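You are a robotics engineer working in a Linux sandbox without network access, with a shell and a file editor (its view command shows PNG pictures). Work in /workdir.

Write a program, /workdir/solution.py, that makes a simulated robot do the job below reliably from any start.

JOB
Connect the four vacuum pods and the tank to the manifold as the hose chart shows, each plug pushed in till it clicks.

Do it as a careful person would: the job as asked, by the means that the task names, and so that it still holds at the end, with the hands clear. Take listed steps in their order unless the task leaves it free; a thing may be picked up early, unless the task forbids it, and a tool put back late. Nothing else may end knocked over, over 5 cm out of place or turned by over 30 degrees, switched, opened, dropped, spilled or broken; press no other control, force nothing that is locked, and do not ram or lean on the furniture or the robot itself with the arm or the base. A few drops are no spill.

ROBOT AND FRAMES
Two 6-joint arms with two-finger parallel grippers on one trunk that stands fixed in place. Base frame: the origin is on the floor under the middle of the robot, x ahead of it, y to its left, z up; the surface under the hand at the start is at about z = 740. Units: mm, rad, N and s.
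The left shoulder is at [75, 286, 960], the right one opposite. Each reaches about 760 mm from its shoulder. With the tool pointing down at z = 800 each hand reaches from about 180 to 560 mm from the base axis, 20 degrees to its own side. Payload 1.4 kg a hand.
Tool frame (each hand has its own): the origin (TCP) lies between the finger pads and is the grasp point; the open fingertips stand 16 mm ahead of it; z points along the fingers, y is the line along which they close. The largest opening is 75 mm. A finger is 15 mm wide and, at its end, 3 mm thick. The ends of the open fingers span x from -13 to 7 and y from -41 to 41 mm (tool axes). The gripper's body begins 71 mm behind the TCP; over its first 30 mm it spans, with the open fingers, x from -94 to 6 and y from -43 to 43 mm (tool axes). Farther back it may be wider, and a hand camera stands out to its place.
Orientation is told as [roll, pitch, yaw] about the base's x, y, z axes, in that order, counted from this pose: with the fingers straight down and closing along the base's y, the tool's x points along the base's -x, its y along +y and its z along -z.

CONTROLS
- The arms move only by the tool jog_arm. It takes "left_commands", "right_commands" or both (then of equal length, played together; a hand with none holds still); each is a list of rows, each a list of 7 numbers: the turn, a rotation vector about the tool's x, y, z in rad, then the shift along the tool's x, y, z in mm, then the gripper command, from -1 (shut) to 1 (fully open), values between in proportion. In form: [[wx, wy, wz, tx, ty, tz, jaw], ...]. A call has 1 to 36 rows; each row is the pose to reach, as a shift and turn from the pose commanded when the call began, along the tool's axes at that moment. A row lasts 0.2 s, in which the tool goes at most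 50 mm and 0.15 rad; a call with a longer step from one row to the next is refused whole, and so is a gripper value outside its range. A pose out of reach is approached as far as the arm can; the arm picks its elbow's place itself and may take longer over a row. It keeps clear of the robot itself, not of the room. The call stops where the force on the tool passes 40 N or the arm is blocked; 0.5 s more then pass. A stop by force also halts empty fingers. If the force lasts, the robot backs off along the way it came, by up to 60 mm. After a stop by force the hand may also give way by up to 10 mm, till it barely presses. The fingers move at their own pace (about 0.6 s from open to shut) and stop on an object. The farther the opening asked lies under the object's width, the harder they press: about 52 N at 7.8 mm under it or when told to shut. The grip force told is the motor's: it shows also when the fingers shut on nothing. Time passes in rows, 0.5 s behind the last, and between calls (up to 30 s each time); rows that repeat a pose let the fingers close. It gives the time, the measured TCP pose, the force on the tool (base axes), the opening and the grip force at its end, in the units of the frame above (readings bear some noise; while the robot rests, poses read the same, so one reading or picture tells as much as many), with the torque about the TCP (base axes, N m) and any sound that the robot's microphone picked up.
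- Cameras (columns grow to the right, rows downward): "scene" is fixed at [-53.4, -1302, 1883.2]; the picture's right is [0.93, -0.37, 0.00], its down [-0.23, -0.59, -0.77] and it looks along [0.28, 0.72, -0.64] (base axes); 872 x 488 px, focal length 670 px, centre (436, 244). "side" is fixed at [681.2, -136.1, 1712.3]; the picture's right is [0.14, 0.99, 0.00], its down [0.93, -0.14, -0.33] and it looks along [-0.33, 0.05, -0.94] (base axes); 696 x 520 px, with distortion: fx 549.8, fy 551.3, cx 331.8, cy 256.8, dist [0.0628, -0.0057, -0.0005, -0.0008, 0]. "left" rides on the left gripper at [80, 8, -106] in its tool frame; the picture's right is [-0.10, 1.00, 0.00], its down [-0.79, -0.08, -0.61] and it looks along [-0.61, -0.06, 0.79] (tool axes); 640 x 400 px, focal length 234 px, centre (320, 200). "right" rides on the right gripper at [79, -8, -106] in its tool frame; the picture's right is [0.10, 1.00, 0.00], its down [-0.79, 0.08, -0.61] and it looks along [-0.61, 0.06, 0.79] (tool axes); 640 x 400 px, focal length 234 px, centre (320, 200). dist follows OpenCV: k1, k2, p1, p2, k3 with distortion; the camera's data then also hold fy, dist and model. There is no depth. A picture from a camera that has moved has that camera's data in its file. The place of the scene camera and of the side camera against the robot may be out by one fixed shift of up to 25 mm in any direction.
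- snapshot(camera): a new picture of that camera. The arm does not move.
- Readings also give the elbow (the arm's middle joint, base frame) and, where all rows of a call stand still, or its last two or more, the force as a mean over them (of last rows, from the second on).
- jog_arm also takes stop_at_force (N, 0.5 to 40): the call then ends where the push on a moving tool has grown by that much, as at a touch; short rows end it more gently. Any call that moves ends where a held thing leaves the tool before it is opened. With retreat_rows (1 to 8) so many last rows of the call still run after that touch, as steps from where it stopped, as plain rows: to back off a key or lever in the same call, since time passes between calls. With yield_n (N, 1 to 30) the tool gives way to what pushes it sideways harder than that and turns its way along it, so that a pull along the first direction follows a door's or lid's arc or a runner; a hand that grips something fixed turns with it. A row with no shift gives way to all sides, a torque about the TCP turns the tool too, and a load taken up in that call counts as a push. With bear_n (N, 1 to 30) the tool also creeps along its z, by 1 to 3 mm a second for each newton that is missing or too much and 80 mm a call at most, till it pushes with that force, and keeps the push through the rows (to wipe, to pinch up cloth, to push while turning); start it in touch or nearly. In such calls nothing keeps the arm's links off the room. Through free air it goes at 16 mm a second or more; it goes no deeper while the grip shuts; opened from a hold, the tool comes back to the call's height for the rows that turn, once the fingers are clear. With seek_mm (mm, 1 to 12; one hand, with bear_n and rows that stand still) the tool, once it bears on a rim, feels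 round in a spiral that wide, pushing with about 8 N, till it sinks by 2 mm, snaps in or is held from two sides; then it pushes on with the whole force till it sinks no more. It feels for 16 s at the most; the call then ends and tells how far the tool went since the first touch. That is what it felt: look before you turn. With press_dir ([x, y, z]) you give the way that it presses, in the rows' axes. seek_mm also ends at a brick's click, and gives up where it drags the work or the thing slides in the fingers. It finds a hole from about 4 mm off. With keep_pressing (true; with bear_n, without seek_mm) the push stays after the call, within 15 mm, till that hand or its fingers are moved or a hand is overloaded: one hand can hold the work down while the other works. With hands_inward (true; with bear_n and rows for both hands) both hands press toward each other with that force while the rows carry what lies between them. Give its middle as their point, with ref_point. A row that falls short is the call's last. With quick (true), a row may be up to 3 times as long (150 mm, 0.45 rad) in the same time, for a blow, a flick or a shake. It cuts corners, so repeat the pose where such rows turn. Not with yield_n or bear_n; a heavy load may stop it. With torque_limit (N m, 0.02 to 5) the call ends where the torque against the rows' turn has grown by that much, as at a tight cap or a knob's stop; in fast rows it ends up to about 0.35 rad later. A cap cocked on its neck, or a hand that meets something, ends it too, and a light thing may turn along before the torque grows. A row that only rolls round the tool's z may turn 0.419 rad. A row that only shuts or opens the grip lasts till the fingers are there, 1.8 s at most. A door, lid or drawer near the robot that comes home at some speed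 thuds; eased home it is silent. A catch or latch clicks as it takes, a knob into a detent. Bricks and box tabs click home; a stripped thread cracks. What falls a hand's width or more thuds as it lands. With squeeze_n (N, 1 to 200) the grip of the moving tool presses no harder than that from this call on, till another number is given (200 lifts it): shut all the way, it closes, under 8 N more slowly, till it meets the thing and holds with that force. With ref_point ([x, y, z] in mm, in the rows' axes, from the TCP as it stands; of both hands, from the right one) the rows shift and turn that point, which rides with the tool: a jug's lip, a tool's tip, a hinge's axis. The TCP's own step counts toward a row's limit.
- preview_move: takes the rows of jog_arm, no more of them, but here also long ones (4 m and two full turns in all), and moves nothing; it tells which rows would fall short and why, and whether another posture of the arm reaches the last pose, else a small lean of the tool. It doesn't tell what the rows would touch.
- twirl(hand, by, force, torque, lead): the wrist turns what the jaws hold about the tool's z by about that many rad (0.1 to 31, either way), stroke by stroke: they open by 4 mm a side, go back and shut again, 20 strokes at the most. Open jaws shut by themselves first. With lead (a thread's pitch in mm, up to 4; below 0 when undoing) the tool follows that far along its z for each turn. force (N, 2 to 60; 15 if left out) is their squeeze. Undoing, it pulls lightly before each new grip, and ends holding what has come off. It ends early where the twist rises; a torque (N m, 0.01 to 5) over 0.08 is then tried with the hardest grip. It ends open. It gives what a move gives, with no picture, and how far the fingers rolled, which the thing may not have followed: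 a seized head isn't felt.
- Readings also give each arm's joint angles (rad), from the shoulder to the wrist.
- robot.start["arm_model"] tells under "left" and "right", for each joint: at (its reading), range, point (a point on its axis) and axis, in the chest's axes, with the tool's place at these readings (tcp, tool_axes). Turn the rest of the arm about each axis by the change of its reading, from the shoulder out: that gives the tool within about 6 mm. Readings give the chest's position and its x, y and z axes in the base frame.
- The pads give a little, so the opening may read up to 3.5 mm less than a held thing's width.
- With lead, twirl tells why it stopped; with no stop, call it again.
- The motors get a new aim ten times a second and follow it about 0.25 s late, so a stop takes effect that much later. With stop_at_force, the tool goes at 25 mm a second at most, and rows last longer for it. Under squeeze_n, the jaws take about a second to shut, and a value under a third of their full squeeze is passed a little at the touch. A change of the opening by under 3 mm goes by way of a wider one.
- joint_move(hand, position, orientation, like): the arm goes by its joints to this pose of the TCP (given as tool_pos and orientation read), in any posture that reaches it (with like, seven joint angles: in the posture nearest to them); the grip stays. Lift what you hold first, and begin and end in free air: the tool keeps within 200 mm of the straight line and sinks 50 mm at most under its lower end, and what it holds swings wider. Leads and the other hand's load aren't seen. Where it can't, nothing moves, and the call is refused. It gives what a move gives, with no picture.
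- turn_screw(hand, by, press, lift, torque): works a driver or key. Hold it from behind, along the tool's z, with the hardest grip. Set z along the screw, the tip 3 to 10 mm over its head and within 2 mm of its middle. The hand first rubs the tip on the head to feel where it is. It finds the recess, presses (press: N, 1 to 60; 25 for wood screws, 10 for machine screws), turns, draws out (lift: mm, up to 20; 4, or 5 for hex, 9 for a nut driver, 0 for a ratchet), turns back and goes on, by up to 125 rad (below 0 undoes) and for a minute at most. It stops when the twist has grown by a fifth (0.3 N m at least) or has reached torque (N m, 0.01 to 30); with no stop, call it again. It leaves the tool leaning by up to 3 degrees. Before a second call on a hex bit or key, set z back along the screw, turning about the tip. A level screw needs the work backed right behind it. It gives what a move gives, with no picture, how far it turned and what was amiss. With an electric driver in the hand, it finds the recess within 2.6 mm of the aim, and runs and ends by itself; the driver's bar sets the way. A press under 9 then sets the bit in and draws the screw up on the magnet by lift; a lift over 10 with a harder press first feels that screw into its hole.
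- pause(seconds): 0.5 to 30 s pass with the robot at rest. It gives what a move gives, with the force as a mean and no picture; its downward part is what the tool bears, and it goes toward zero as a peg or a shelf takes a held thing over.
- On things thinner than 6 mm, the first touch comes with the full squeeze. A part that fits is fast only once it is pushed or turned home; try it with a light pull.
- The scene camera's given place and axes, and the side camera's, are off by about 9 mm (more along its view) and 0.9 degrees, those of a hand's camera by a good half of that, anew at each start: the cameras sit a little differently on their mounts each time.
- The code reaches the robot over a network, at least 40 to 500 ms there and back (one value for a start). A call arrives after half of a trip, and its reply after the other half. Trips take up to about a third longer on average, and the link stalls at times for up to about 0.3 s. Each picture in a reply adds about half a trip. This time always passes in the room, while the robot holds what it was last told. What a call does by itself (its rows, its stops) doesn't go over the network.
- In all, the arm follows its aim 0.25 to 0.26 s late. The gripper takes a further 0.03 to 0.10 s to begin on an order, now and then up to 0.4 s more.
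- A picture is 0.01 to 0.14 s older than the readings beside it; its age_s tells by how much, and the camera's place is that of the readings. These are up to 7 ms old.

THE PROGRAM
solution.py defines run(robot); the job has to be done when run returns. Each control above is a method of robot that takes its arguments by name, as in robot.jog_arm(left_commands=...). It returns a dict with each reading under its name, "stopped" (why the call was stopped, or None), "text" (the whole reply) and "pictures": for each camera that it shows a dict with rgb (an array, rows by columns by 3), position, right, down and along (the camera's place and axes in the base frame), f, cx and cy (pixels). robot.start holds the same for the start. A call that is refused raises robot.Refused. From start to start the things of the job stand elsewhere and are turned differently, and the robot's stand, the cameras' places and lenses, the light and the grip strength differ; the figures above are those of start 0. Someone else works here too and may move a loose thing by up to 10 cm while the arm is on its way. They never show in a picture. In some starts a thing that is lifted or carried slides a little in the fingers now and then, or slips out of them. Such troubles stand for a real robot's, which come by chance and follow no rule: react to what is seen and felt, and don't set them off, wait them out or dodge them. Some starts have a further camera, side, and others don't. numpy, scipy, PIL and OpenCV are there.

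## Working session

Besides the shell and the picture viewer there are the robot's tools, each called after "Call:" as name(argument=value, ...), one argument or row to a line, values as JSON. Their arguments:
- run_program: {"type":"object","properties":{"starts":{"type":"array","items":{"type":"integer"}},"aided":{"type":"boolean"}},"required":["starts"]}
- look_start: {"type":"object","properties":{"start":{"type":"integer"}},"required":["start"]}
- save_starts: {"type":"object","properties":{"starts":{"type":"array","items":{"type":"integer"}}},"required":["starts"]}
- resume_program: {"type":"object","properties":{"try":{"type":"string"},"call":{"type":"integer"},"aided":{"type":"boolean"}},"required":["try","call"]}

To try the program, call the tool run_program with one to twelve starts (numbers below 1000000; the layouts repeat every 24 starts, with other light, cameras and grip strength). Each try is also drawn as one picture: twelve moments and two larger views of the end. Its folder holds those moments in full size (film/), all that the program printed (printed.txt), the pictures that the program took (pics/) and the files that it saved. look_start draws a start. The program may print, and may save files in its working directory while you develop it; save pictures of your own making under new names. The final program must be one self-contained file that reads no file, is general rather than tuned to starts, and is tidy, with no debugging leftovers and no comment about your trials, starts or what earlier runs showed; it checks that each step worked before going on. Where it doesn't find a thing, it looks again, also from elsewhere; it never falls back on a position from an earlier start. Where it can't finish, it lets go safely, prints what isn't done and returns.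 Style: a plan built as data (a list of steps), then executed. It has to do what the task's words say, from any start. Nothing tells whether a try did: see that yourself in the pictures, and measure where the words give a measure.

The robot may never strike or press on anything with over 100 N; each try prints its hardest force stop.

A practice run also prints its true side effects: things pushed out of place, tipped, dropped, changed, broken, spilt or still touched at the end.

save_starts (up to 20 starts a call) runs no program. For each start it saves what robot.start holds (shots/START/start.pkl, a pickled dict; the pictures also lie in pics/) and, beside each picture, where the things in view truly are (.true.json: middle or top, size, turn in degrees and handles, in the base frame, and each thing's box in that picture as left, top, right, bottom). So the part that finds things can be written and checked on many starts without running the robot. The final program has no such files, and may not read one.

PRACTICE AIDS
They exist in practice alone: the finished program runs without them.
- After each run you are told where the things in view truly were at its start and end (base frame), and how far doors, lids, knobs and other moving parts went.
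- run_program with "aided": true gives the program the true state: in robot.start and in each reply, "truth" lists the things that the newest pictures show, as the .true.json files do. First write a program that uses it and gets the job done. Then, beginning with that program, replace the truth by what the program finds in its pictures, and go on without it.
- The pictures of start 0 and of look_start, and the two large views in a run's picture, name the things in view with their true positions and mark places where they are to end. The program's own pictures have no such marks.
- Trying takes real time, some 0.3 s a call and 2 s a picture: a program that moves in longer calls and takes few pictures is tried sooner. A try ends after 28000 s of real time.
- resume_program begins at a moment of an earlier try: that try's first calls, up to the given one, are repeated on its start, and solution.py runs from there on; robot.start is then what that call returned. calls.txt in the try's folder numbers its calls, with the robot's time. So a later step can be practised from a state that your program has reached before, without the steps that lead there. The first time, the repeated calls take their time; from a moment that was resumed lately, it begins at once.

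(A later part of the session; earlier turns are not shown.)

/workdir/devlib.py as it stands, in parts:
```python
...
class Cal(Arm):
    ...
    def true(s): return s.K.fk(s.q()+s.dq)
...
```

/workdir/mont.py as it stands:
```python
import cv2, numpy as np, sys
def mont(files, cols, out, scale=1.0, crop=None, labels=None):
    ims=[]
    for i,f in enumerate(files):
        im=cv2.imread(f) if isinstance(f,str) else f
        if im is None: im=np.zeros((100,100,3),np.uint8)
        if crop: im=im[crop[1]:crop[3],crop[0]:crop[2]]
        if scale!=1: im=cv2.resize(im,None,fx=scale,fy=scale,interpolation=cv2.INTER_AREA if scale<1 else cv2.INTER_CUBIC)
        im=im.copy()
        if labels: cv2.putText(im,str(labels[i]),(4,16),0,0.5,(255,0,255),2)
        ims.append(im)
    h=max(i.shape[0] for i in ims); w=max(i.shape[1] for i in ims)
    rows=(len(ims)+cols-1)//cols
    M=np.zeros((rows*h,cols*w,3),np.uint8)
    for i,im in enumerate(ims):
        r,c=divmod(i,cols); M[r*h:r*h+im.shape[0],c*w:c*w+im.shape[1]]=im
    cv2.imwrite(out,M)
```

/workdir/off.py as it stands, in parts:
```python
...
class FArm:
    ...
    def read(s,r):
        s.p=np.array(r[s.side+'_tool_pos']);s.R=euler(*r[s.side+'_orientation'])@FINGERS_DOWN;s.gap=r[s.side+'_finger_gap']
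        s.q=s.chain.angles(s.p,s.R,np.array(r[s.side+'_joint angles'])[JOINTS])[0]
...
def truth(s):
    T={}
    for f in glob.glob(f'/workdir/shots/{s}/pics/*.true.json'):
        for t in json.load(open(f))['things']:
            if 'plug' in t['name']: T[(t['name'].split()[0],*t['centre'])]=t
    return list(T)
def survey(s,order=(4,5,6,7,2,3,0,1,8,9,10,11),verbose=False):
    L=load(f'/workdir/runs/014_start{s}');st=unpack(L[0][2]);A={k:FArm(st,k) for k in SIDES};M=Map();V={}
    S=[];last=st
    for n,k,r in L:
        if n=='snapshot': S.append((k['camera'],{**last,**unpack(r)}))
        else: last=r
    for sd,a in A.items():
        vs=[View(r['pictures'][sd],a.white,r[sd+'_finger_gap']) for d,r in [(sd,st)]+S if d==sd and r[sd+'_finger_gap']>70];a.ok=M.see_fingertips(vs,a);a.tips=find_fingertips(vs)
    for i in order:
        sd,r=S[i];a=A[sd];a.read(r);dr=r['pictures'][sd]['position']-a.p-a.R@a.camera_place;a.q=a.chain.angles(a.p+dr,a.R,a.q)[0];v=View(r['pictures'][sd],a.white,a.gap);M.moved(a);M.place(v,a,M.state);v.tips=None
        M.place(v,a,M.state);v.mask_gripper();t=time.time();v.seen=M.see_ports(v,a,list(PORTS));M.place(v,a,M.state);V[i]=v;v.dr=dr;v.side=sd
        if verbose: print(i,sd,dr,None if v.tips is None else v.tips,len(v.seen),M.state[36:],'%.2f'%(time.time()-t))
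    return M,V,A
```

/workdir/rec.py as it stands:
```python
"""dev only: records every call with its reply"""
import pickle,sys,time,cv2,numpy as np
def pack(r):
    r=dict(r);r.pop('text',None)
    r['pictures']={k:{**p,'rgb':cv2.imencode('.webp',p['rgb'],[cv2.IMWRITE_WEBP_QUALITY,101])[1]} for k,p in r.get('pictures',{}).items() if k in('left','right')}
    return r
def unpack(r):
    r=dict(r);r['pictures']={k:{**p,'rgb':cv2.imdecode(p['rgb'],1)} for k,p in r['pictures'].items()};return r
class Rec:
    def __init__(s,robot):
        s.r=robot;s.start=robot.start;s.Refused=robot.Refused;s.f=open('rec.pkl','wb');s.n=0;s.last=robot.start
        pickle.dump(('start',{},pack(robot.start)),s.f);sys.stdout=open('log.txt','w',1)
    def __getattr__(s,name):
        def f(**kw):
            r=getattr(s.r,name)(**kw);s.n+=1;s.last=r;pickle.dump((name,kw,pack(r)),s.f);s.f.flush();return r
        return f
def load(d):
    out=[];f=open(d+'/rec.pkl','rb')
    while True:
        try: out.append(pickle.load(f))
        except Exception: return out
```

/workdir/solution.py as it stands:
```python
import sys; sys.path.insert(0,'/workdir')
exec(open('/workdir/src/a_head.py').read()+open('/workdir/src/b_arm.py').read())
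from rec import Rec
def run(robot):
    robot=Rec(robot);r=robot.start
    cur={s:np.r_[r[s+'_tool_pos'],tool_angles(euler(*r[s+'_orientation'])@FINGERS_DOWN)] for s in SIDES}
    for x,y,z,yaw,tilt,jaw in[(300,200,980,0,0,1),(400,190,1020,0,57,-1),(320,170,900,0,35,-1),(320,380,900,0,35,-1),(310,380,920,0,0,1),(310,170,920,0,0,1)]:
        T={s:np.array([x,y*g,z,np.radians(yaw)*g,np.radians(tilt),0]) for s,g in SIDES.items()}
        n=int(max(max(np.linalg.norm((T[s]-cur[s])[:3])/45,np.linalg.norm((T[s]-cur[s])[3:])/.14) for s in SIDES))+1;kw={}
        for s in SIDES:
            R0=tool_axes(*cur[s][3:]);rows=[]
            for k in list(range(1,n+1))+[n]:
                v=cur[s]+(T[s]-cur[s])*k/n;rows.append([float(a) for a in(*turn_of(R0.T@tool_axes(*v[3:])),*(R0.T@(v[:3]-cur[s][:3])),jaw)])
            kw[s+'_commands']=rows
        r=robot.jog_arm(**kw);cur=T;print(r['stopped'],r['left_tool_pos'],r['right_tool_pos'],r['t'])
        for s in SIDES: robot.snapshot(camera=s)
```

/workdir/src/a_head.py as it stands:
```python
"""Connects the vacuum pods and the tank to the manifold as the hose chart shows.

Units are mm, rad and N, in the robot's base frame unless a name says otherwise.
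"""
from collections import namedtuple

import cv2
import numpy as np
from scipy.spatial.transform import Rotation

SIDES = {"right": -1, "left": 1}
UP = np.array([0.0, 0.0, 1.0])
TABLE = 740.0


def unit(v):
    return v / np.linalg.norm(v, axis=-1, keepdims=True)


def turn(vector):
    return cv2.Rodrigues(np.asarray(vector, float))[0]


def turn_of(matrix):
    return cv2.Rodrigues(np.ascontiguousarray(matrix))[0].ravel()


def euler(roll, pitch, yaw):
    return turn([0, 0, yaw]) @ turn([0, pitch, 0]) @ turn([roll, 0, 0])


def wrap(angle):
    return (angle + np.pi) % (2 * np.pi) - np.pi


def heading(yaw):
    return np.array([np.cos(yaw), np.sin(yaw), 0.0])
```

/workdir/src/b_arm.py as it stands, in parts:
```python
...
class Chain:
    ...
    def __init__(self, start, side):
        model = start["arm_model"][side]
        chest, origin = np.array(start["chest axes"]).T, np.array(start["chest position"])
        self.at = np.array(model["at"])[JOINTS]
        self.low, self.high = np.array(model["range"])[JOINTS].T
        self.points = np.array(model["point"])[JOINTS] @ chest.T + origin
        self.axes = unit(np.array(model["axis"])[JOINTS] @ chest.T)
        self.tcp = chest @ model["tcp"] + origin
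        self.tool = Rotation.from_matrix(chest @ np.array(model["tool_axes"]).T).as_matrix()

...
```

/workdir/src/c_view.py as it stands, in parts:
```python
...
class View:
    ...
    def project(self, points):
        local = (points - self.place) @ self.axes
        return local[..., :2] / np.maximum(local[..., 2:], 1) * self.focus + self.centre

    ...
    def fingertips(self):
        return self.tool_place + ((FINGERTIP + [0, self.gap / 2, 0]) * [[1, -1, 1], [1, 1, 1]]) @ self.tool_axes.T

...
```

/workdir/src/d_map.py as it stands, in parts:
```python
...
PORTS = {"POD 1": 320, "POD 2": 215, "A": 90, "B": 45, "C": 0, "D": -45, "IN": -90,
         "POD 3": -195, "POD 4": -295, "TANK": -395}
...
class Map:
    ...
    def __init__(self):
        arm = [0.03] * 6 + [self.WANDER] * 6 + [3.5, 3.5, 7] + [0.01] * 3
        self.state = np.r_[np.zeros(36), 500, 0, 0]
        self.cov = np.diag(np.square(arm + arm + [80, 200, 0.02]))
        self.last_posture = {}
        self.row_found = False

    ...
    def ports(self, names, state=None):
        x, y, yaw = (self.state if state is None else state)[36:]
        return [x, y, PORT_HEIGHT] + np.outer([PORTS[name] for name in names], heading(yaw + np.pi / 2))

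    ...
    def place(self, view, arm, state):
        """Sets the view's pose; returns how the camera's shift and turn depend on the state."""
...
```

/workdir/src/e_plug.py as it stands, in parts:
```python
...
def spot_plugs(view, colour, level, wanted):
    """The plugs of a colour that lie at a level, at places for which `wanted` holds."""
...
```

View /workdir/v/a.png

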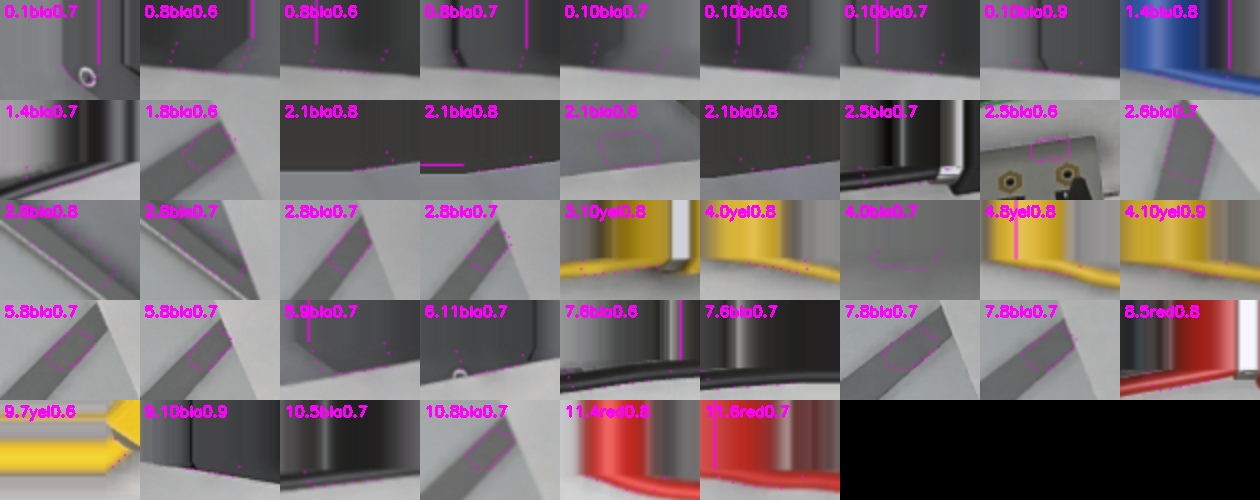

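```bash
cd /workdir; cat > /tmp/a.py <<'E'
import sys; sys.path.insert(0,'/workdir')
from off import *
for s in (2,7,9):
    M,V,A=survey(s,(4,5,6,7,0,1,8,9,10,11));T=truth(s)
    print(s,M.state[36:],'\n R',np.degrees(M.state[:6]),np.degrees(M.state[6:12]),M.state[12:15],np.degrees(M.state[15:18]),'\n L',np.degrees(M.state[18:24]),np.degrees(M.state[24:30]),M.state[30:33],np.degrees(M.state[33:36]))
    print(' sd',np.degrees(np.sqrt(np.diag(M.cov)[:6])),np.sqrt(np.diag(M.cov)[36:]))
    for i in V:
        v=V[i];E=[]
        for c in COLOURS[:4]:
            for p in spot_plugs(v,c,LYING,lambda P:140<P[0]<M.state[36]+5):
                d,t_=min([(np.linalg.norm(p.place-t[1:]),t) for t in T if t[0]==c])
                if d<40:E.append((p.place-t_[1:])[:2])
        print('  ',i,v.seen,np.mean(E,0) if E else '')
E
python /tmp/a.py
```

```text
2 [513.77  96.75   0.05] 
 R [ 2.04 -0.42 -0.09 -2.71 -0.4   3.59] [-0.01  0.21  0.02 -0.09  0.13  0.08] [2.14 0.36 3.5 ] [-0.6  -0.31  0.06] 
 L [-2.93 -0.15  1.44  3.02 -0.47 -0.38] [ 0.    0.06 -0.02 -0.05  0.07  0.01] [ 1.3  -3.63 -0.12] [ 0.16 -0.21  0.39]
 sd [0.36 0.33 0.49 0.52 0.4  0.45] [1.17 2.01 0.  ]
   4 ['POD 4', 'POD 3', 'TANK', 'IN', 'D', 'C', 'B', 'A', 'POD 2'] [11.91  0.66]
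   5 ['IN', 'D', 'C', 'B', 'POD 3', 'POD 4', 'POD 2', 'POD 1'] [-6.08 -0.29]
   6 ['IN', 'D', 'C', 'POD 3', 'POD 4', 'TANK'] [7.88 6.79]
   7 ['B', 'A', 'C', 'D', 'IN', 'POD 2', 'POD 1'] [-18.03   9.72]
   0 ['B', 'C', 'D', 'A', 'POD 3', 'POD 4'] [10.8  14.02]
   1 ['POD 4', 'POD 3', 'B', 'A', 'POD 2'] [-16.8   11.42]
   8 ['POD 3', 'TANK', 'IN', 'D', 'C'] [ 8.41 17.72]
   9 ['POD 1', 'POD 2', 'D', 'C', 'IN'] [-18.08  13.16]
   10 ['C', 'POD 3', 'POD 4', 'B', 'A', 'POD 2'] [ 9.76 14.63]
   11 ['A', 'B', 'C', 'POD 3', 'POD 4'] [-17.54  11.95]
7 [459.31  27.08   0.  ] 
 R [-0.02  0.35 -0.23  2.21 -0.75 -0.53] [ 0.01  0.17 -0.05 -0.17  0.03 -0.08] [-5.73 -4.17  4.75] [ 0.12 -0.85  0.01] 
 L [-0.26  0.26  0.47  2.32  0.53  1.14] [-0.05  0.12 -0.08 -0.12  0.13  0.1 ] [ 5.89 -1.3  -5.4 ] [-0.15 -0.61 -0.23]
 sd [0.34 0.29 0.4  0.41 0.38 0.44] [1.16 1.71 0.  ]
   4 ['POD 2', 'A', 'B', 'C', 'D', 'IN', 'POD 3', 'POD 4', 'TANK'] [-2.89  3.9 ]
   5 ['POD 3', 'IN', 'D', 'C', 'B', 'A', 'POD 2', 'POD 1'] [-3.53  0.59]
   6 ['C', 'D', 'IN', 'B', 'POD 3', 'POD 4', 'TANK'] [-9.88  0.64]
   7 ['POD 2', 'POD 1', 'A', 'B', 'C', 'D', 'IN'] [-12.28   1.26]
   0 ['POD 3', 'POD 4', 'TANK', 'C', 'B', 'A', 'POD 2'] [-9.07  3.13]
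   1 ['D', 'IN', 'A', 'POD 2', 'POD 3'] [-9.84  1.  ]
   8 ['B', 'C', 'D', 'IN', 'POD 4', 'TANK'] [-8.98  2.82]
   9 ['POD 1', 'A', 'C', 'B', 'D'] [-10.82   0.32]
   10 ['A', 'B', 'POD 3', 'POD 2', 'TANK'] [-9.6   1.74]
   11 ['A', 'POD 1', 'IN', 'POD 3', 'POD 4'] [-10.56   2.61]
9 [509.51 -16.21   0.02] 
 R [ 1.41  0.57 -0.34  0.97  0.58 -1.  ] [ 0.05  0.1  -0.06 -0.1  -0.04 -0.01] [ 0.73 -1.5  -1.19] [-0.09 -0.57  0.07] 
 L [-1.09  0.3   0.31  3.26  0.72  2.47] [-0.11  0.02 -0.12 -0.11  0.06  0.14] [ 0.29 -4.94 -7.91] [ 0.15 -0.61 -0.14]
 sd [0.35 0.32 0.45 0.46 0.37 0.44] [1.22 2.   0.  ]
   4 ['POD 1', 'POD 2', 'A', 'B', 'C', 'D', 'IN', 'POD 3', 'POD 4', 'TANK'] [-4.   -0.74]
   5 ['IN', 'D', 'C', 'B', 'A', 'POD 3', 'POD 2', 'POD 1'] [-4.51 -0.27]
   6 ['C', 'D', 'IN', 'B', 'A', 'POD 3', 'POD 4', 'TANK'] [-4.64 -0.98]
   7 ['B', 'A', 'C', 'D', 'POD 2', 'POD 1'] [-14.61   2.38]
   0 ['POD 2', 'A', 'IN', 'POD 3', 'TANK'] [-7.79  4.17]
   1 ['IN', 'D', 'POD 2', 'POD 1'] [-13.65   4.35]
   8 ['TANK', 'POD 4', 'D', 'C', 'B', 'A'] [-4.54  7.02]
   9 ['C', 'A', 'B', 'D', 'POD 1'] [-14.51   4.21]
   10 ['IN', 'D', 'POD 3', 'TANK', 'POD 2', 'POD 1'] [-7.02  6.2 ]
   11 ['POD 2', 'D', 'IN', 'POD 3'] [-12.97   5.79]
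```

```bash
cd /workdir; cat > t3.py <<'E'
from off import *
from scipy.optimize import least_squares
FIX=['POD 1','POD 2','C','POD 3','POD 4','TANK']
for s in range(12):
    L=load(f'/workdir/runs/014_start{s}')
    obs=[]
    ou=Map.update
    def upd(self,predict,pixels,noise,state):
        self.lastpx=pixels;return ou(self,predict,pixels,noise,state)
    Map.update=upd
    osp=Map.see_ports
    def sp(self,view,arm,names):
        r=osp(self,view,arm,names);view.px=self.lastpx if r else np.zeros((0,2));view.q=arm.q.copy();return r
    Map.see_ports=sp
    M,V,A=survey(s,(4,5,6,7,0,1,8,9,10,11));T=truth(s);Map.update=ou;Map.see_ports=osp
    for v in V.values():
        v.pl=[]
        for c in COLOURS[:4]:
            for p in spot_plugs(v,c,LYING,lambda P:140<P[0]<M.state[36]+5):
                d,t_=min([(np.linalg.norm(p.place-t[1:]),t) for t in T if t[0]==c])
                if d<35 and p.fit>.75 and v.project(p.place)[1]>25: v.pl.append((np.array(t_[1:],float)+[0,0,.3],v.project(p.place)))
    vs=list(V.values());n=len(vs)
    def res(x,det=False):
        st=np.zeros(39);R=[]
        for b,o in((0,0),(18,12)): st[b:b+6]=x[o:o+6];st[b+12:b+18]=x[o+6:o+12];R+=[x[o:o+6]/.04,x[o+6:o+9]/[3.5,3.5,7],x[o+9:o+12]/.01]
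        F=x[24:36].reshape(6,2);yaw=x[36];z=x[37];W=x[38:].reshape(n,6);R.append(W.ravel()/.005);D=[]
        def port(nm):
            if nm in MANIFOLD: return np.r_[F[2],z]+PORTS[nm]*heading(yaw+np.pi/2)
            return np.r_[F[FIX.index(nm)],z]
        for v,w in zip(vs,W):
            a=A[v.side];a.q=v.q;b=M.BASE[v.side];st[b+6:b+12]=w;M.place(v,a,st)
            if v.seen: R.append((v.project(np.array([port(k) for k in v.seen]))-v.px).ravel()/.4);D.append(R[-1]*.4)
            for P,px in v.pl: R.append((v.project(P)-px)/1.)
            if v.gap>70 and a.tips is not None: R.append((v.project(v.fingertips())-a.tips).ravel()/.6)
        return np.concatenate(D) if det else np.concatenate(R)
    x0=np.r_[M.state[:6],M.state[12:18],M.state[18:24],M.state[30:36],M.ports(FIX)[:,:2].ravel(),0,771,np.zeros(6*n)]
    r=least_squares(res,x0,x_scale='jac',loss='soft_l1',max_nfev=15);x=r.x;F=x[24:36].reshape(6,2)
    print(s,'chest',np.array(L[0][2]['chest position']),'C',F[2].round(1),'yaw %.1f z %.1f'%(np.degrees(x[36]),x[37]),'dx',(F[:,0]-F[2,0]).round(),'dy',(F[:,1]-F[2,1]-[PORTS[k] for k in FIX]).round(),'res %.2f'%res(x,True).std(),'\n   R',np.degrees(x[:6]).round(1),'L',np.degrees(x[12:18]).round(1),'w',np.degrees(x[38:].reshape(n,6).std(0)).round(2))
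E
time python t3.py
```

```text
0 chest [  0.1  -0.  960. ] C [512.5 -70.5] yaw 0.7 z 772.4 dx [-3. -2.  0.  2.  4.  5.] dy [-0. -0.  0.  0. -0. -1.] res 0.15 
   R [0.5 0.1 0.  1.3 0.7 2.5] L [-0.1  0.1  0.4  2.5  0.9 -2.1] w [0.16 0.08 0.09 0.12 0.13 0.08]
1 chest [  0.1  -0.  959.9] C [420.7 -25.4] yaw -0.0 z 769.5 dx [ 0.  0.  0. -0.  0.  0.] dy [ 1.  1.  0. -0. -0. -0.] res 0.12 
   R [-0.   0.3 -0.4 -0.6  0.2  0.9] L [-0.1  0.6 -0.8  0.3  0.5  1.2] w [0.11 0.14 0.07 0.2  0.13 0.11]
2 chest [ -0.1   0.2 959.9] C [518.8  75.5] yaw -0.1 z 771.9 dx [ 2.  1.  0.  0. -0.  0.] dy [2. 0. 0. 1. 2. 4.] res 0.18 
   R [ 1.1 -0.6  0.2 -2.2 -0.1  4.3] L [-1.9  0.2  1.   2.1 -0.7 -1.2] w [0.6  0.26 0.23 0.4  0.41 0.48]
3 chest [ -0.1  -0.1 960.1] C [421.   25.3] yaw 0.0 z 769.9 dx [-0. -0.  0. -0. -0.  0.] dy [ 0.  0.  0. -1. -1. -1.] res 0.10 
   R [-0.4  0.  -0.2 -0.2 -0.8 -0.2] L [ 0.2 -0.  -0.1 -0.4  0.1 -1.3] w [0.12 0.1  0.07 0.16 0.11 0.14]
4 chest [ -0.    0.1 960.1] C [470.3 -74.7] yaw -0.1 z 769.6 dx [-0. -0.  0. -0.  0.  0.] dy [-0.  0.  0. -0. -0. -0.] res 0.11 
   R [-1.2 -0.1 -0.5 -0.1 -2.4 -0.3] L [ 0.5 -0.  -0.2 -0.6 -0.2 -3.9] w [0.14 0.15 0.05 0.17 0.17 0.11]
5 chest [  0.1   0.  959.9] C [518.8  21.1] yaw -0.7 z 771.7 dx [ 4.  3.  0. -2. -3. -4.] dy [-1. -0.  0.  0. -0. -0.] res 0.14 
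   R [-1.6  0.1  0.5  1.1 -1.3  1.4] L [ 1.3  0.1 -0.4 -0.4  0.6 -1.7] w [0.14 0.06 0.07 0.15 0.11 0.23]
6 chest [ -0.1  -0.1 960.1] C [519.9 -25. ] yaw 0.0 z 771.2 dx [-0. -0.  0. -0. -0.  0.] dy [ 0.  1.  0. -0. -1. -1.] res 0.11 
   R [-0.2  0.5 -0.4  0.8 -0.5 -2.5] L [ 0.6 -0.1 -0.  -0.1  0.6 -2.2] w [0.16 0.08 0.06 0.09 0.09 0.08]
7 chest [  0.1  -0.2 960.1] C [460.5  27.1] yaw 0.2 z 771.6 dx [-0. -1.  0.  1.  2.  3.] dy [-0. -0.  0. -0. -0. -1.] res 0.25 
   R [-0.   0.3 -0.3  2.2 -0.7 -0.6] L [-0.3  0.3  0.4  2.2  0.5  1.1] w [0.16 0.08 0.1  0.1  0.13 0.1 ]
8 chest [  0.1   0.1 960.1] C [469.2  75. ] yaw -0.1 z 772.5 dx [-0.  0.  0.  0.  0.  1.] dy [ 1.  1.  0. -1. -0. -1.] res 0.12 
   R [ 0.4  0.7 -0.3  1.   0.4 -4.9] L [-0.   0.9 -0.4  1.1  0.5  0. ] w [0.27 0.16 0.07 0.08 0.26 0.19]
9 chest [  0.    0.1 960. ] C [519.3 -25.1] yaw 0.1 z 772.7 dx [0. 0. 0. 0. 0. 0.] dy [ 2.  1.  0. -0. -0. -0.] res 0.10 
   R [ 0.3  0.5 -0.4  0.6  0.7 -0.9] L [-0.3  1.2 -0.8  1.9  1.1  2.2] w [0.25 0.18 0.08 0.04 0.43 0.27]
10 chest [ -0.   -0.  959.9] C [519.5  25.8] yaw -0.1 z 771.4 dx [-0. -0.  0.  0. -0.  1.] dy [-0.  0.  0. -0. -0. -1.] res 0.16 
   R [-0.5 -0.1 -0.5  0.8 -1.   0.4] L [-0.3  0.1 -0.2  0.9  0.1  0.9] w [0.15 0.06 0.05 0.14 0.15 0.08]
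11 chest [ -0.  -0. 960.] C [470.5  14.6] yaw -1.6 z 770.7 dx [  9.   6.   0.  -6.  -8. -11.] dy [-0. -0.  0. -0.  0.  0.] res 0.23 
   R [-2.1  0.   0.4  1.9 -0.8  0.5] L [ 2.2 -0.3 -0.3 -2.1  2.3  1.7] w [0.17 0.07 0.04 0.1  0.1  0.08]
real	1m31.408s
user	1m44.047s
sys	0m0.688s
```

```bash
cd /workdir; python - <<'E'
s=open('t3.py').read()
s=s.replace("F=x[24:36].reshape(6,2);yaw=x[36];z=x[37];W=x[38:].reshape(n,6);R.append(W.ravel()/.005);D=[]","G=turn(x[24:27]);W=x[38:].reshape(n,6);R.append(W.ravel()/.004);D=[];R.append(x[24:27]/.05);R.append(x[27:30]/10);R.append(x[30:37]);z=x[37];O=np.array([0,0,960.])\n        tr=lambda P:(P-O-x[27:30])@G+O")
s=s.replace("""            if nm in MANIFOLD: return np.r_[F[2],z]+PORTS[nm]*heading(yaw+np.pi/2)
            return np.r_[F[FIX.index(nm)],z]""","""            return tr(np.array([CX,CY+PORTS[nm],z]))""")
s=s.replace("v.project(P)-px","v.project(tr(P))-px")
s=s.replace("    vs=list(V.values())","    CX=round((M.state[36]-420)/50)*50+420;CY=round((M.state[37]-25)/50)*50+25\n    vs=list(V.values())")
s=s.replace("M.ports(FIX)[:,:2].ravel(),0,771","np.zeros(13),771")
i=s.index("    print(s,'chest'")
s=s[:i]+"    print(s,CX,CY,'rot',np.degrees(x[24:27]).round(1),'sh',x[27:30].round(1),'z %.1f'%x[37],'res %.2f'%res(x,True).std(),'R',np.degrees(x[:6]).round(1),'L',np.degrees(x[12:18]).round(1),'w',np.degrees(x[38:].reshape(n,6).std(0)).round(2))\n"
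open('t3.py','w').write(s)
E
time python t3.py
```

```text
0 520 -75 rot [ 0.1 -0.1 -0. ] sh [ 2.3 -0.4 -0.2] z 771.6 res 0.54 R [ 0.3  0.1 -0.   1.2  0.8  2.7] L [-0.   0.1  0.4  2.5  0.8 -2.1] w [0.11 0.15 0.1  0.14 0.18 0.11]
1 420 -25 rot [ 0.1 -1.1 -0.5] sh [-4.   0.7 -2.6] z 771.1 res 0.11 R [ 0.5  0.8  0.  -1.6  0.1  0.8] L [-0.6  0.8  0.2 -0.5  0.4  1.2] w [0.1  0.05 0.06 0.08 0.09 0.08]
2 520 75 rot [ 0.1  0.  -1.7] sh [ 0.8 -4.3 -0.2] z 771.4 res 0.40 R [ 1.7 -0.4 -0.1 -2.7 -0.4  3.8] L [-2.7 -0.2  1.4  2.9 -0.6 -0.7] w [0.11 0.07 0.08 0.13 0.27 0.25]
3 420 25 rot [ 0.  -0.5  0.2] sh [-3.6 -1.  -0.5] z 771.0 res 0.08 R [-0.5  0.2  0.4 -1.1 -0.9 -0.1] L [ 0.3  0.5  0.2 -1.2  0.1 -1.4] w [0.17 0.05 0.05 0.09 0.08 0.09]
4 470 -75 rot [-0.   0.  -0.1] sh [-1.7 -1.6  0.1] z 770.2 res 0.12 R [-0.9  0.3 -0.6 -0.1 -2.4 -0.1] L [ 0.3  0.1 -0.5 -0.4 -0.  -3.9] w [0.16 0.12 0.04 0.13 0.1  0.1 ]
5 520 25 rot [-0.1 -0.   0.3] sh [ 0.6  1.9 -0. ] z 771.2 res 0.31 R [-1.6  0.   0.5  1.1 -1.3  1.4] L [ 1.2  0.1 -0.4 -0.5  0.5 -1.7] w [0.16 0.06 0.06 0.09 0.06 0.24]
6 520 -25 rot [-0.  -0.4  0.5] sh [ 1.1 -1.2  1.7] z 770.6 res 0.12 R [-0.5  0.8  0.1  0.3 -0.8 -2.6] L [ 0.7  0.3  0.6 -1.2  0.3 -2.5] w [0.12 0.04 0.06 0.05 0.06 0.09]
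7 470 25 rot [ 0.1 -0.2 -0.1] sh [ 3.6 -0.6 -0.7] z 772.1 res 0.17 R [-0.1  0.3 -0.3  2.1 -0.7 -0.4] L [-0.2  0.2  0.4  2.2  0.5  1.2] w [0.11 0.1  0.1  0.14 0.25 0.17]
8 470 75 rot [-0.  -0.1 -0.1] sh [ 5.  -0.2 -0.8] z 771.4 res 0.12 R [ 1.1  0.3 -0.3  1.7  0.8 -4. ] L [-0.2  0.1  0.4  1.6  0.1  0. ] w [0.13 0.08 0.06 0.09 0.18 0.11]
9 520 -25 rot [-0.  -0.1 -0.4] sh [ 6.4 -0.7 -0.5] z 771.6 res 0.16 R [ 0.8  0.6 -0.4  0.9  0.6 -0.8] L [-0.8  0.5  0.1  2.8  0.7  2.3] w [0.12 0.08 0.1  0.1  0.23 0.14]
10 520 25 rot [-0.1 -0.3 -0. ] sh [ 1.6 -0.3 -0.9] z 770.8 res 0.16 R [-0.5  0.2 -0.2  0.4 -1.1  0.5] L [-0.3  0.3  0.1  0.5  0.1  0.8] w [0.13 0.07 0.06 0.1  0.13 0.06]
11 470 25 rot [ 0.  -0.   1.4] sh [-0.4 -1.4 -0.4] z 770.0 res 0.14 R [-2.1  0.2  0.4  1.6 -0.8  0.3] L [ 2.1 -0.2 -0.2 -2.1  2.2  1.9] w [0.16 0.11 0.07 0.11 0.18 0.11]
real	2m14.326s
user	2m24.776s
sys	0m0.768s
```

```bash
cd /workdir; sed -i 's/\[80, 200, 0.02\]/[80, 200, 0.03]/' src/d_map.py; sed -i 's/^from collections import namedtuple/from collections import Counter, namedtuple/' src/a_head.py
cat > src/f_chart.py <<'E'
# ---------------------------------------------------------------- the hose chart


def read_chart(view):
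    """Counts the readings of the chart: the colours of the ten lines, in the order of PORTS.

    A cut just under the drawn fixtures crosses every line once, so all cuts are tried.
    """
    readings = Counter()
    height, width = view.value.shape
    for slope in np.arange(-24, 25, 1.5):
        rgb = cv2.warpAffine(view.rgb, cv2.getRotationMatrix2D((width / 2, height / 4), slope, 1), (width, height * 2 // 3))
        rgb = cv2.blur(rgb, (1, 2))
        paper = cv2.morphologyEx(rgb, cv2.MORPH_CLOSE, np.ones((1, 9)))
        tint = rgb / np.maximum(paper, 0.05)
        ink = 1 - tint.min(2)
        lines = (ink == cv2.dilate(ink, np.ones((1, 5)))) & (ink > 0.13) & (paper.min(2) > 0.5)
        for row in np.nonzero(lines.sum(1) >= len(PORTS))[0]:
            columns = np.nonzero(lines[row])[0][::-1]
            tints = sum(tint[row, np.clip(columns + k, 0, width - 1)] for k in (-1, 0, 1)) / 3
            hue, saturation, value = cv2.cvtColor(tints[None], cv2.COLOR_RGB2HSV)[0].T
            nearest = np.abs((hue[:, None] - [*HUES.values()] + 180) % 360 - 180).argmin(1)
            colours = np.where(saturation * value < 0.5 * (1 - value), COLOURS.index("black"), nearest)
            for first in range(len(columns) - len(PORTS) + 1):
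                found, gaps = colours[first:first + len(PORTS)], -np.diff(columns[first:first + len(PORTS)])
                inner, outer = found[2:7], np.r_[found[:2], found[7:]]
                if len(set(inner)) == len(set(outer)) == len(COLOURS) and gaps[2:6].max() < np.r_[gaps[:2], gaps[6:]].min():
                    readings[tuple(COLOURS[k] for k in found)] += 1
    return readings
E
cat > t4.py <<'E'
from off import *
GOOD=('yellow','blue','red','yellow','green','blue','black','red','green','black')
for s in range(12):
    M,V,A=survey(s,(4,5,6,7,2,3));o=[];t=time.time()
    for i in (2,3,4,5,6,7):
        r=read_chart(V[i]);o.append((r[GOOD],sum(r.values())-r[GOOD]))
    print(s,o,'%.1f'%(time.time()-t))
E
python t4.py
```

```text
0 [(16, 0), (2, 0), (0, 0), (4, 1), (0, 0), (1, 0)] 9.9
1 [(14, 0), (0, 0), (0, 0), (0, 0), (20, 1), (4, 0)] 9.9
2 [(23, 1), (11, 2), (0, 0), (0, 0), (1, 0), (0, 0)] 10.1
3 [(33, 2), (32, 1), (0, 0), (0, 0), (18, 0), (21, 0)] 9.2
4 [(22, 1), (0, 0), (0, 0), (0, 0), (0, 0), (0, 0)] 9.6
5 [(8, 0), (1, 0), (0, 0), (0, 0), (3, 0), (3, 0)] 9.1
6 [(11, 1), (0, 0), (0, 0), (0, 0), (0, 0), (12, 0)] 9.7
7 [(9, 1), (12, 1), (0, 0), (0, 0), (0, 0), (1, 1)] 10.1
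8 [(8, 0), (11, 1), (0, 0), (0, 0), (2, 0), (0, 0)] 10.1
9 [(7, 0), (0, 0), (0, 0), (0, 1), (0, 0), (0, 0)] 10.8
10 [(16, 2), (3, 1), (0, 0), (0, 0), (0, 0), (10, 0)] 7.6
11 [(14, 3), (0, 0), (0, 0), (0, 0), (1, 0), (6, 0)] 9.0
```

```bash
cd /workdir; ls old runs/013_start0; df -h /workdir | tail -1; cat runs/013_start0/solution.py 2>/dev/null | head -60; head -c 2500 runs/013_start0/printed.txt; python - <<'E'
import sys; sys.path.insert(0,'/workdir')
from off import *
import glob,json
for s in range(24):
    for f in glob.glob(f'/workdir/shots/{s}/pics/*scene.true.json'):
        print(s,[(t['name'],t['centre']) for t in json.load(open(f))['things'] if 'hose' not in t['name'] or 'chart' in t['name']],end=' ')
L=load('runs/014_start0');print({k:v for k,v in L[1][2].items() if k!='pictures'})
E
```

```text
old:
ba.py
ba0.pkl
ba2.py
ba3.py
ba6.pkl
col.py
kp.py
obs0.pkl
obs6.pkl
pnp.py
t1.py
t2.py
t3.py
t4.py
t5.py
t6.py

runs/013_start0:
L.pkl
calls.txt
film
film.png
log.txt
pics
printed.txt
solution.py
/dev/vda        252G  1.8G   80G   3% /
import sys; sys.path.insert(0,'/workdir')
from arm1 import *
np.set_printoptions(suppress=True,linewidth=200,precision=1)
sys.stdout=open('log.txt','w',1)
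C=np.array([4,4,4,85,85,85])*1e-3
def run(robot):
    st=pickle.load(open('/workdir/shots/0/start.pkl','rb'));K=Kin(st,'right')
    r=robot.jog_arm(right_commands=[[0,0,0,0,0,0,-1]])
    robot.start={**robot.start,**r}
    a=A(robot,'right',K);a.aim=K.ik(np.array([478.,-269.4,781.5]),toolR(0,30),a.q)[0]
    robot.snapshot(camera='right')
    R0=a.R;L=[]
    def show(n):
        L.append((n,a.aim,a.q,a.last['right_contact_force'],a.last['right_wrist_torque'],a.plug()));pickle.dump(L,open('L.pkl','wb'))
        print(n,a.p,np.degrees(Rot.from_matrix(a.R@R0.T).as_rotvec()),a.plug(),((a.aim-a.q)*1000).round(0),a.last['right_contact_force'],a.last.get('heard',''),a.last['t'])
    t=np.array([484,-268.5,781.5])
    a.step(K.ik(t-[5,0,0],R0,a.q)[0],1,.8);show('pos')
    a.step(K.ik(t,R0,a.q)[0],1,.8);show('pos')
    a.step(K.ik(t+[8,0,0],R0,a.q)[0],1,.8);show('touch')
    c=a.aim.copy();J=K.fk(a.q,True)[2][:3]/1000
    for F in(4,10,16,20,23,26,29,32):
        a.ramp(c+C*(J.T@[F,0,0]),0,49,.145);show(F)
        if a.last.get('heard') or a.last['stopped']: break
    if not a.last.get('heard'): return
    c=c+K.ik(t+[14,0,0],R0,a.q)[0]-K.ik(t+[8,0,0],R0,a.q)[0]
    for F in[(16,0,0),(10,0,0),(4,0,0),(0,0,0),(0,0,3),(0,0,-3),(0,3,0),(0,-3,0),(0,0,0)]+[(-f,0,0) for f in range(4,40,4)]:
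        a.ramp(c+C*(J.T@F),0,49,.145);show(F)
        if a.last.get('heard') or a.last['stopped']: break
0 [('hose chart', [765.0, -195.0, 873.0])] 1 [('hose chart', [632.0, -49.0, 873.0])] 2 [] 3 [('hose chart', [647.0, 43.0, 873.0])] 4 [('hose chart', [701.0, -158.0, 873.0])] 5 [] 6 [('hose chart', [721.0, -113.0, 873.0])] 7 [] 8 [] 9 [] 10 [] 11 [('hose chart', [714.0, -10.0, 873.0])] 12 [('hose chart', [704.0, -73.0, 873.0])] 13 [('hose chart', [753.0, -158.0, 873.0])] 14 [('hose chart', [699.0, 98.0, 873.0])] 15 [] 16 [('hose chart', [670.0, -53.0, 873.0])] 17 [('hose chart', [694.0, -159.0, 873.0])] 18 [] 19 [('hose chart', [716.0, -154.0, 873.0])] 20 [('hose chart', [722.0, 52.0, 873.0])] 21 [('hose chart', [723.0, -120.0, 873.0])] 22 [('hose chart', [699.0, -74.0, 873.0])] 23 [('hose chart', [634.0, 139.0, 873.0])] {'stopped': None, 't': 2.4, 'left_tool_pos': [300.8, 199.3, 982.0], 'left_orientation': [0.007, 0.002, 0.012], 'left_contact_force': [2.0, -1.2, -0.6], 'left_wrist_torque': [0.05, -0.06, 0.1], 'left_finger_gap': 75.3, 'left_grip_force': 0.1, 'left_joint angles': [0.342, 0.117, 0.0, 1.695, 1.335, 1.576, 0.354], 'left_elbow': [108.9, 283.7, 1223.2], 'right_tool_pos': [298.6, -201.1, 981.3], 'right_orientation': [0.006, 0.007, 0.009], 'right_contact_force': [5.7, 1.1, 1.8], 'right_wrist_torque': [0.0, 0.1, 0.07], 'right_finger_gap': 75.2, 'right_grip_force': 0.1, 'right_joint angles': [0.333, 0.108, 0.0, 1.707, 1.33, 1.564, 0.325], 'right_elbow': [104.8, -283.4, 1219.9], "left joints allow a turn about the tool's z of": [2.618, -1.745], "right joints allow a turn about the tool's z of": [1.745, -2.443], 'chest position': [0.1, -0.0, 960.0], 'chest axes': [[1.0, 0.0, 0.0], [0.0, 1.0, 0.0], [0.0, 0.0, 1.0]]}
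```

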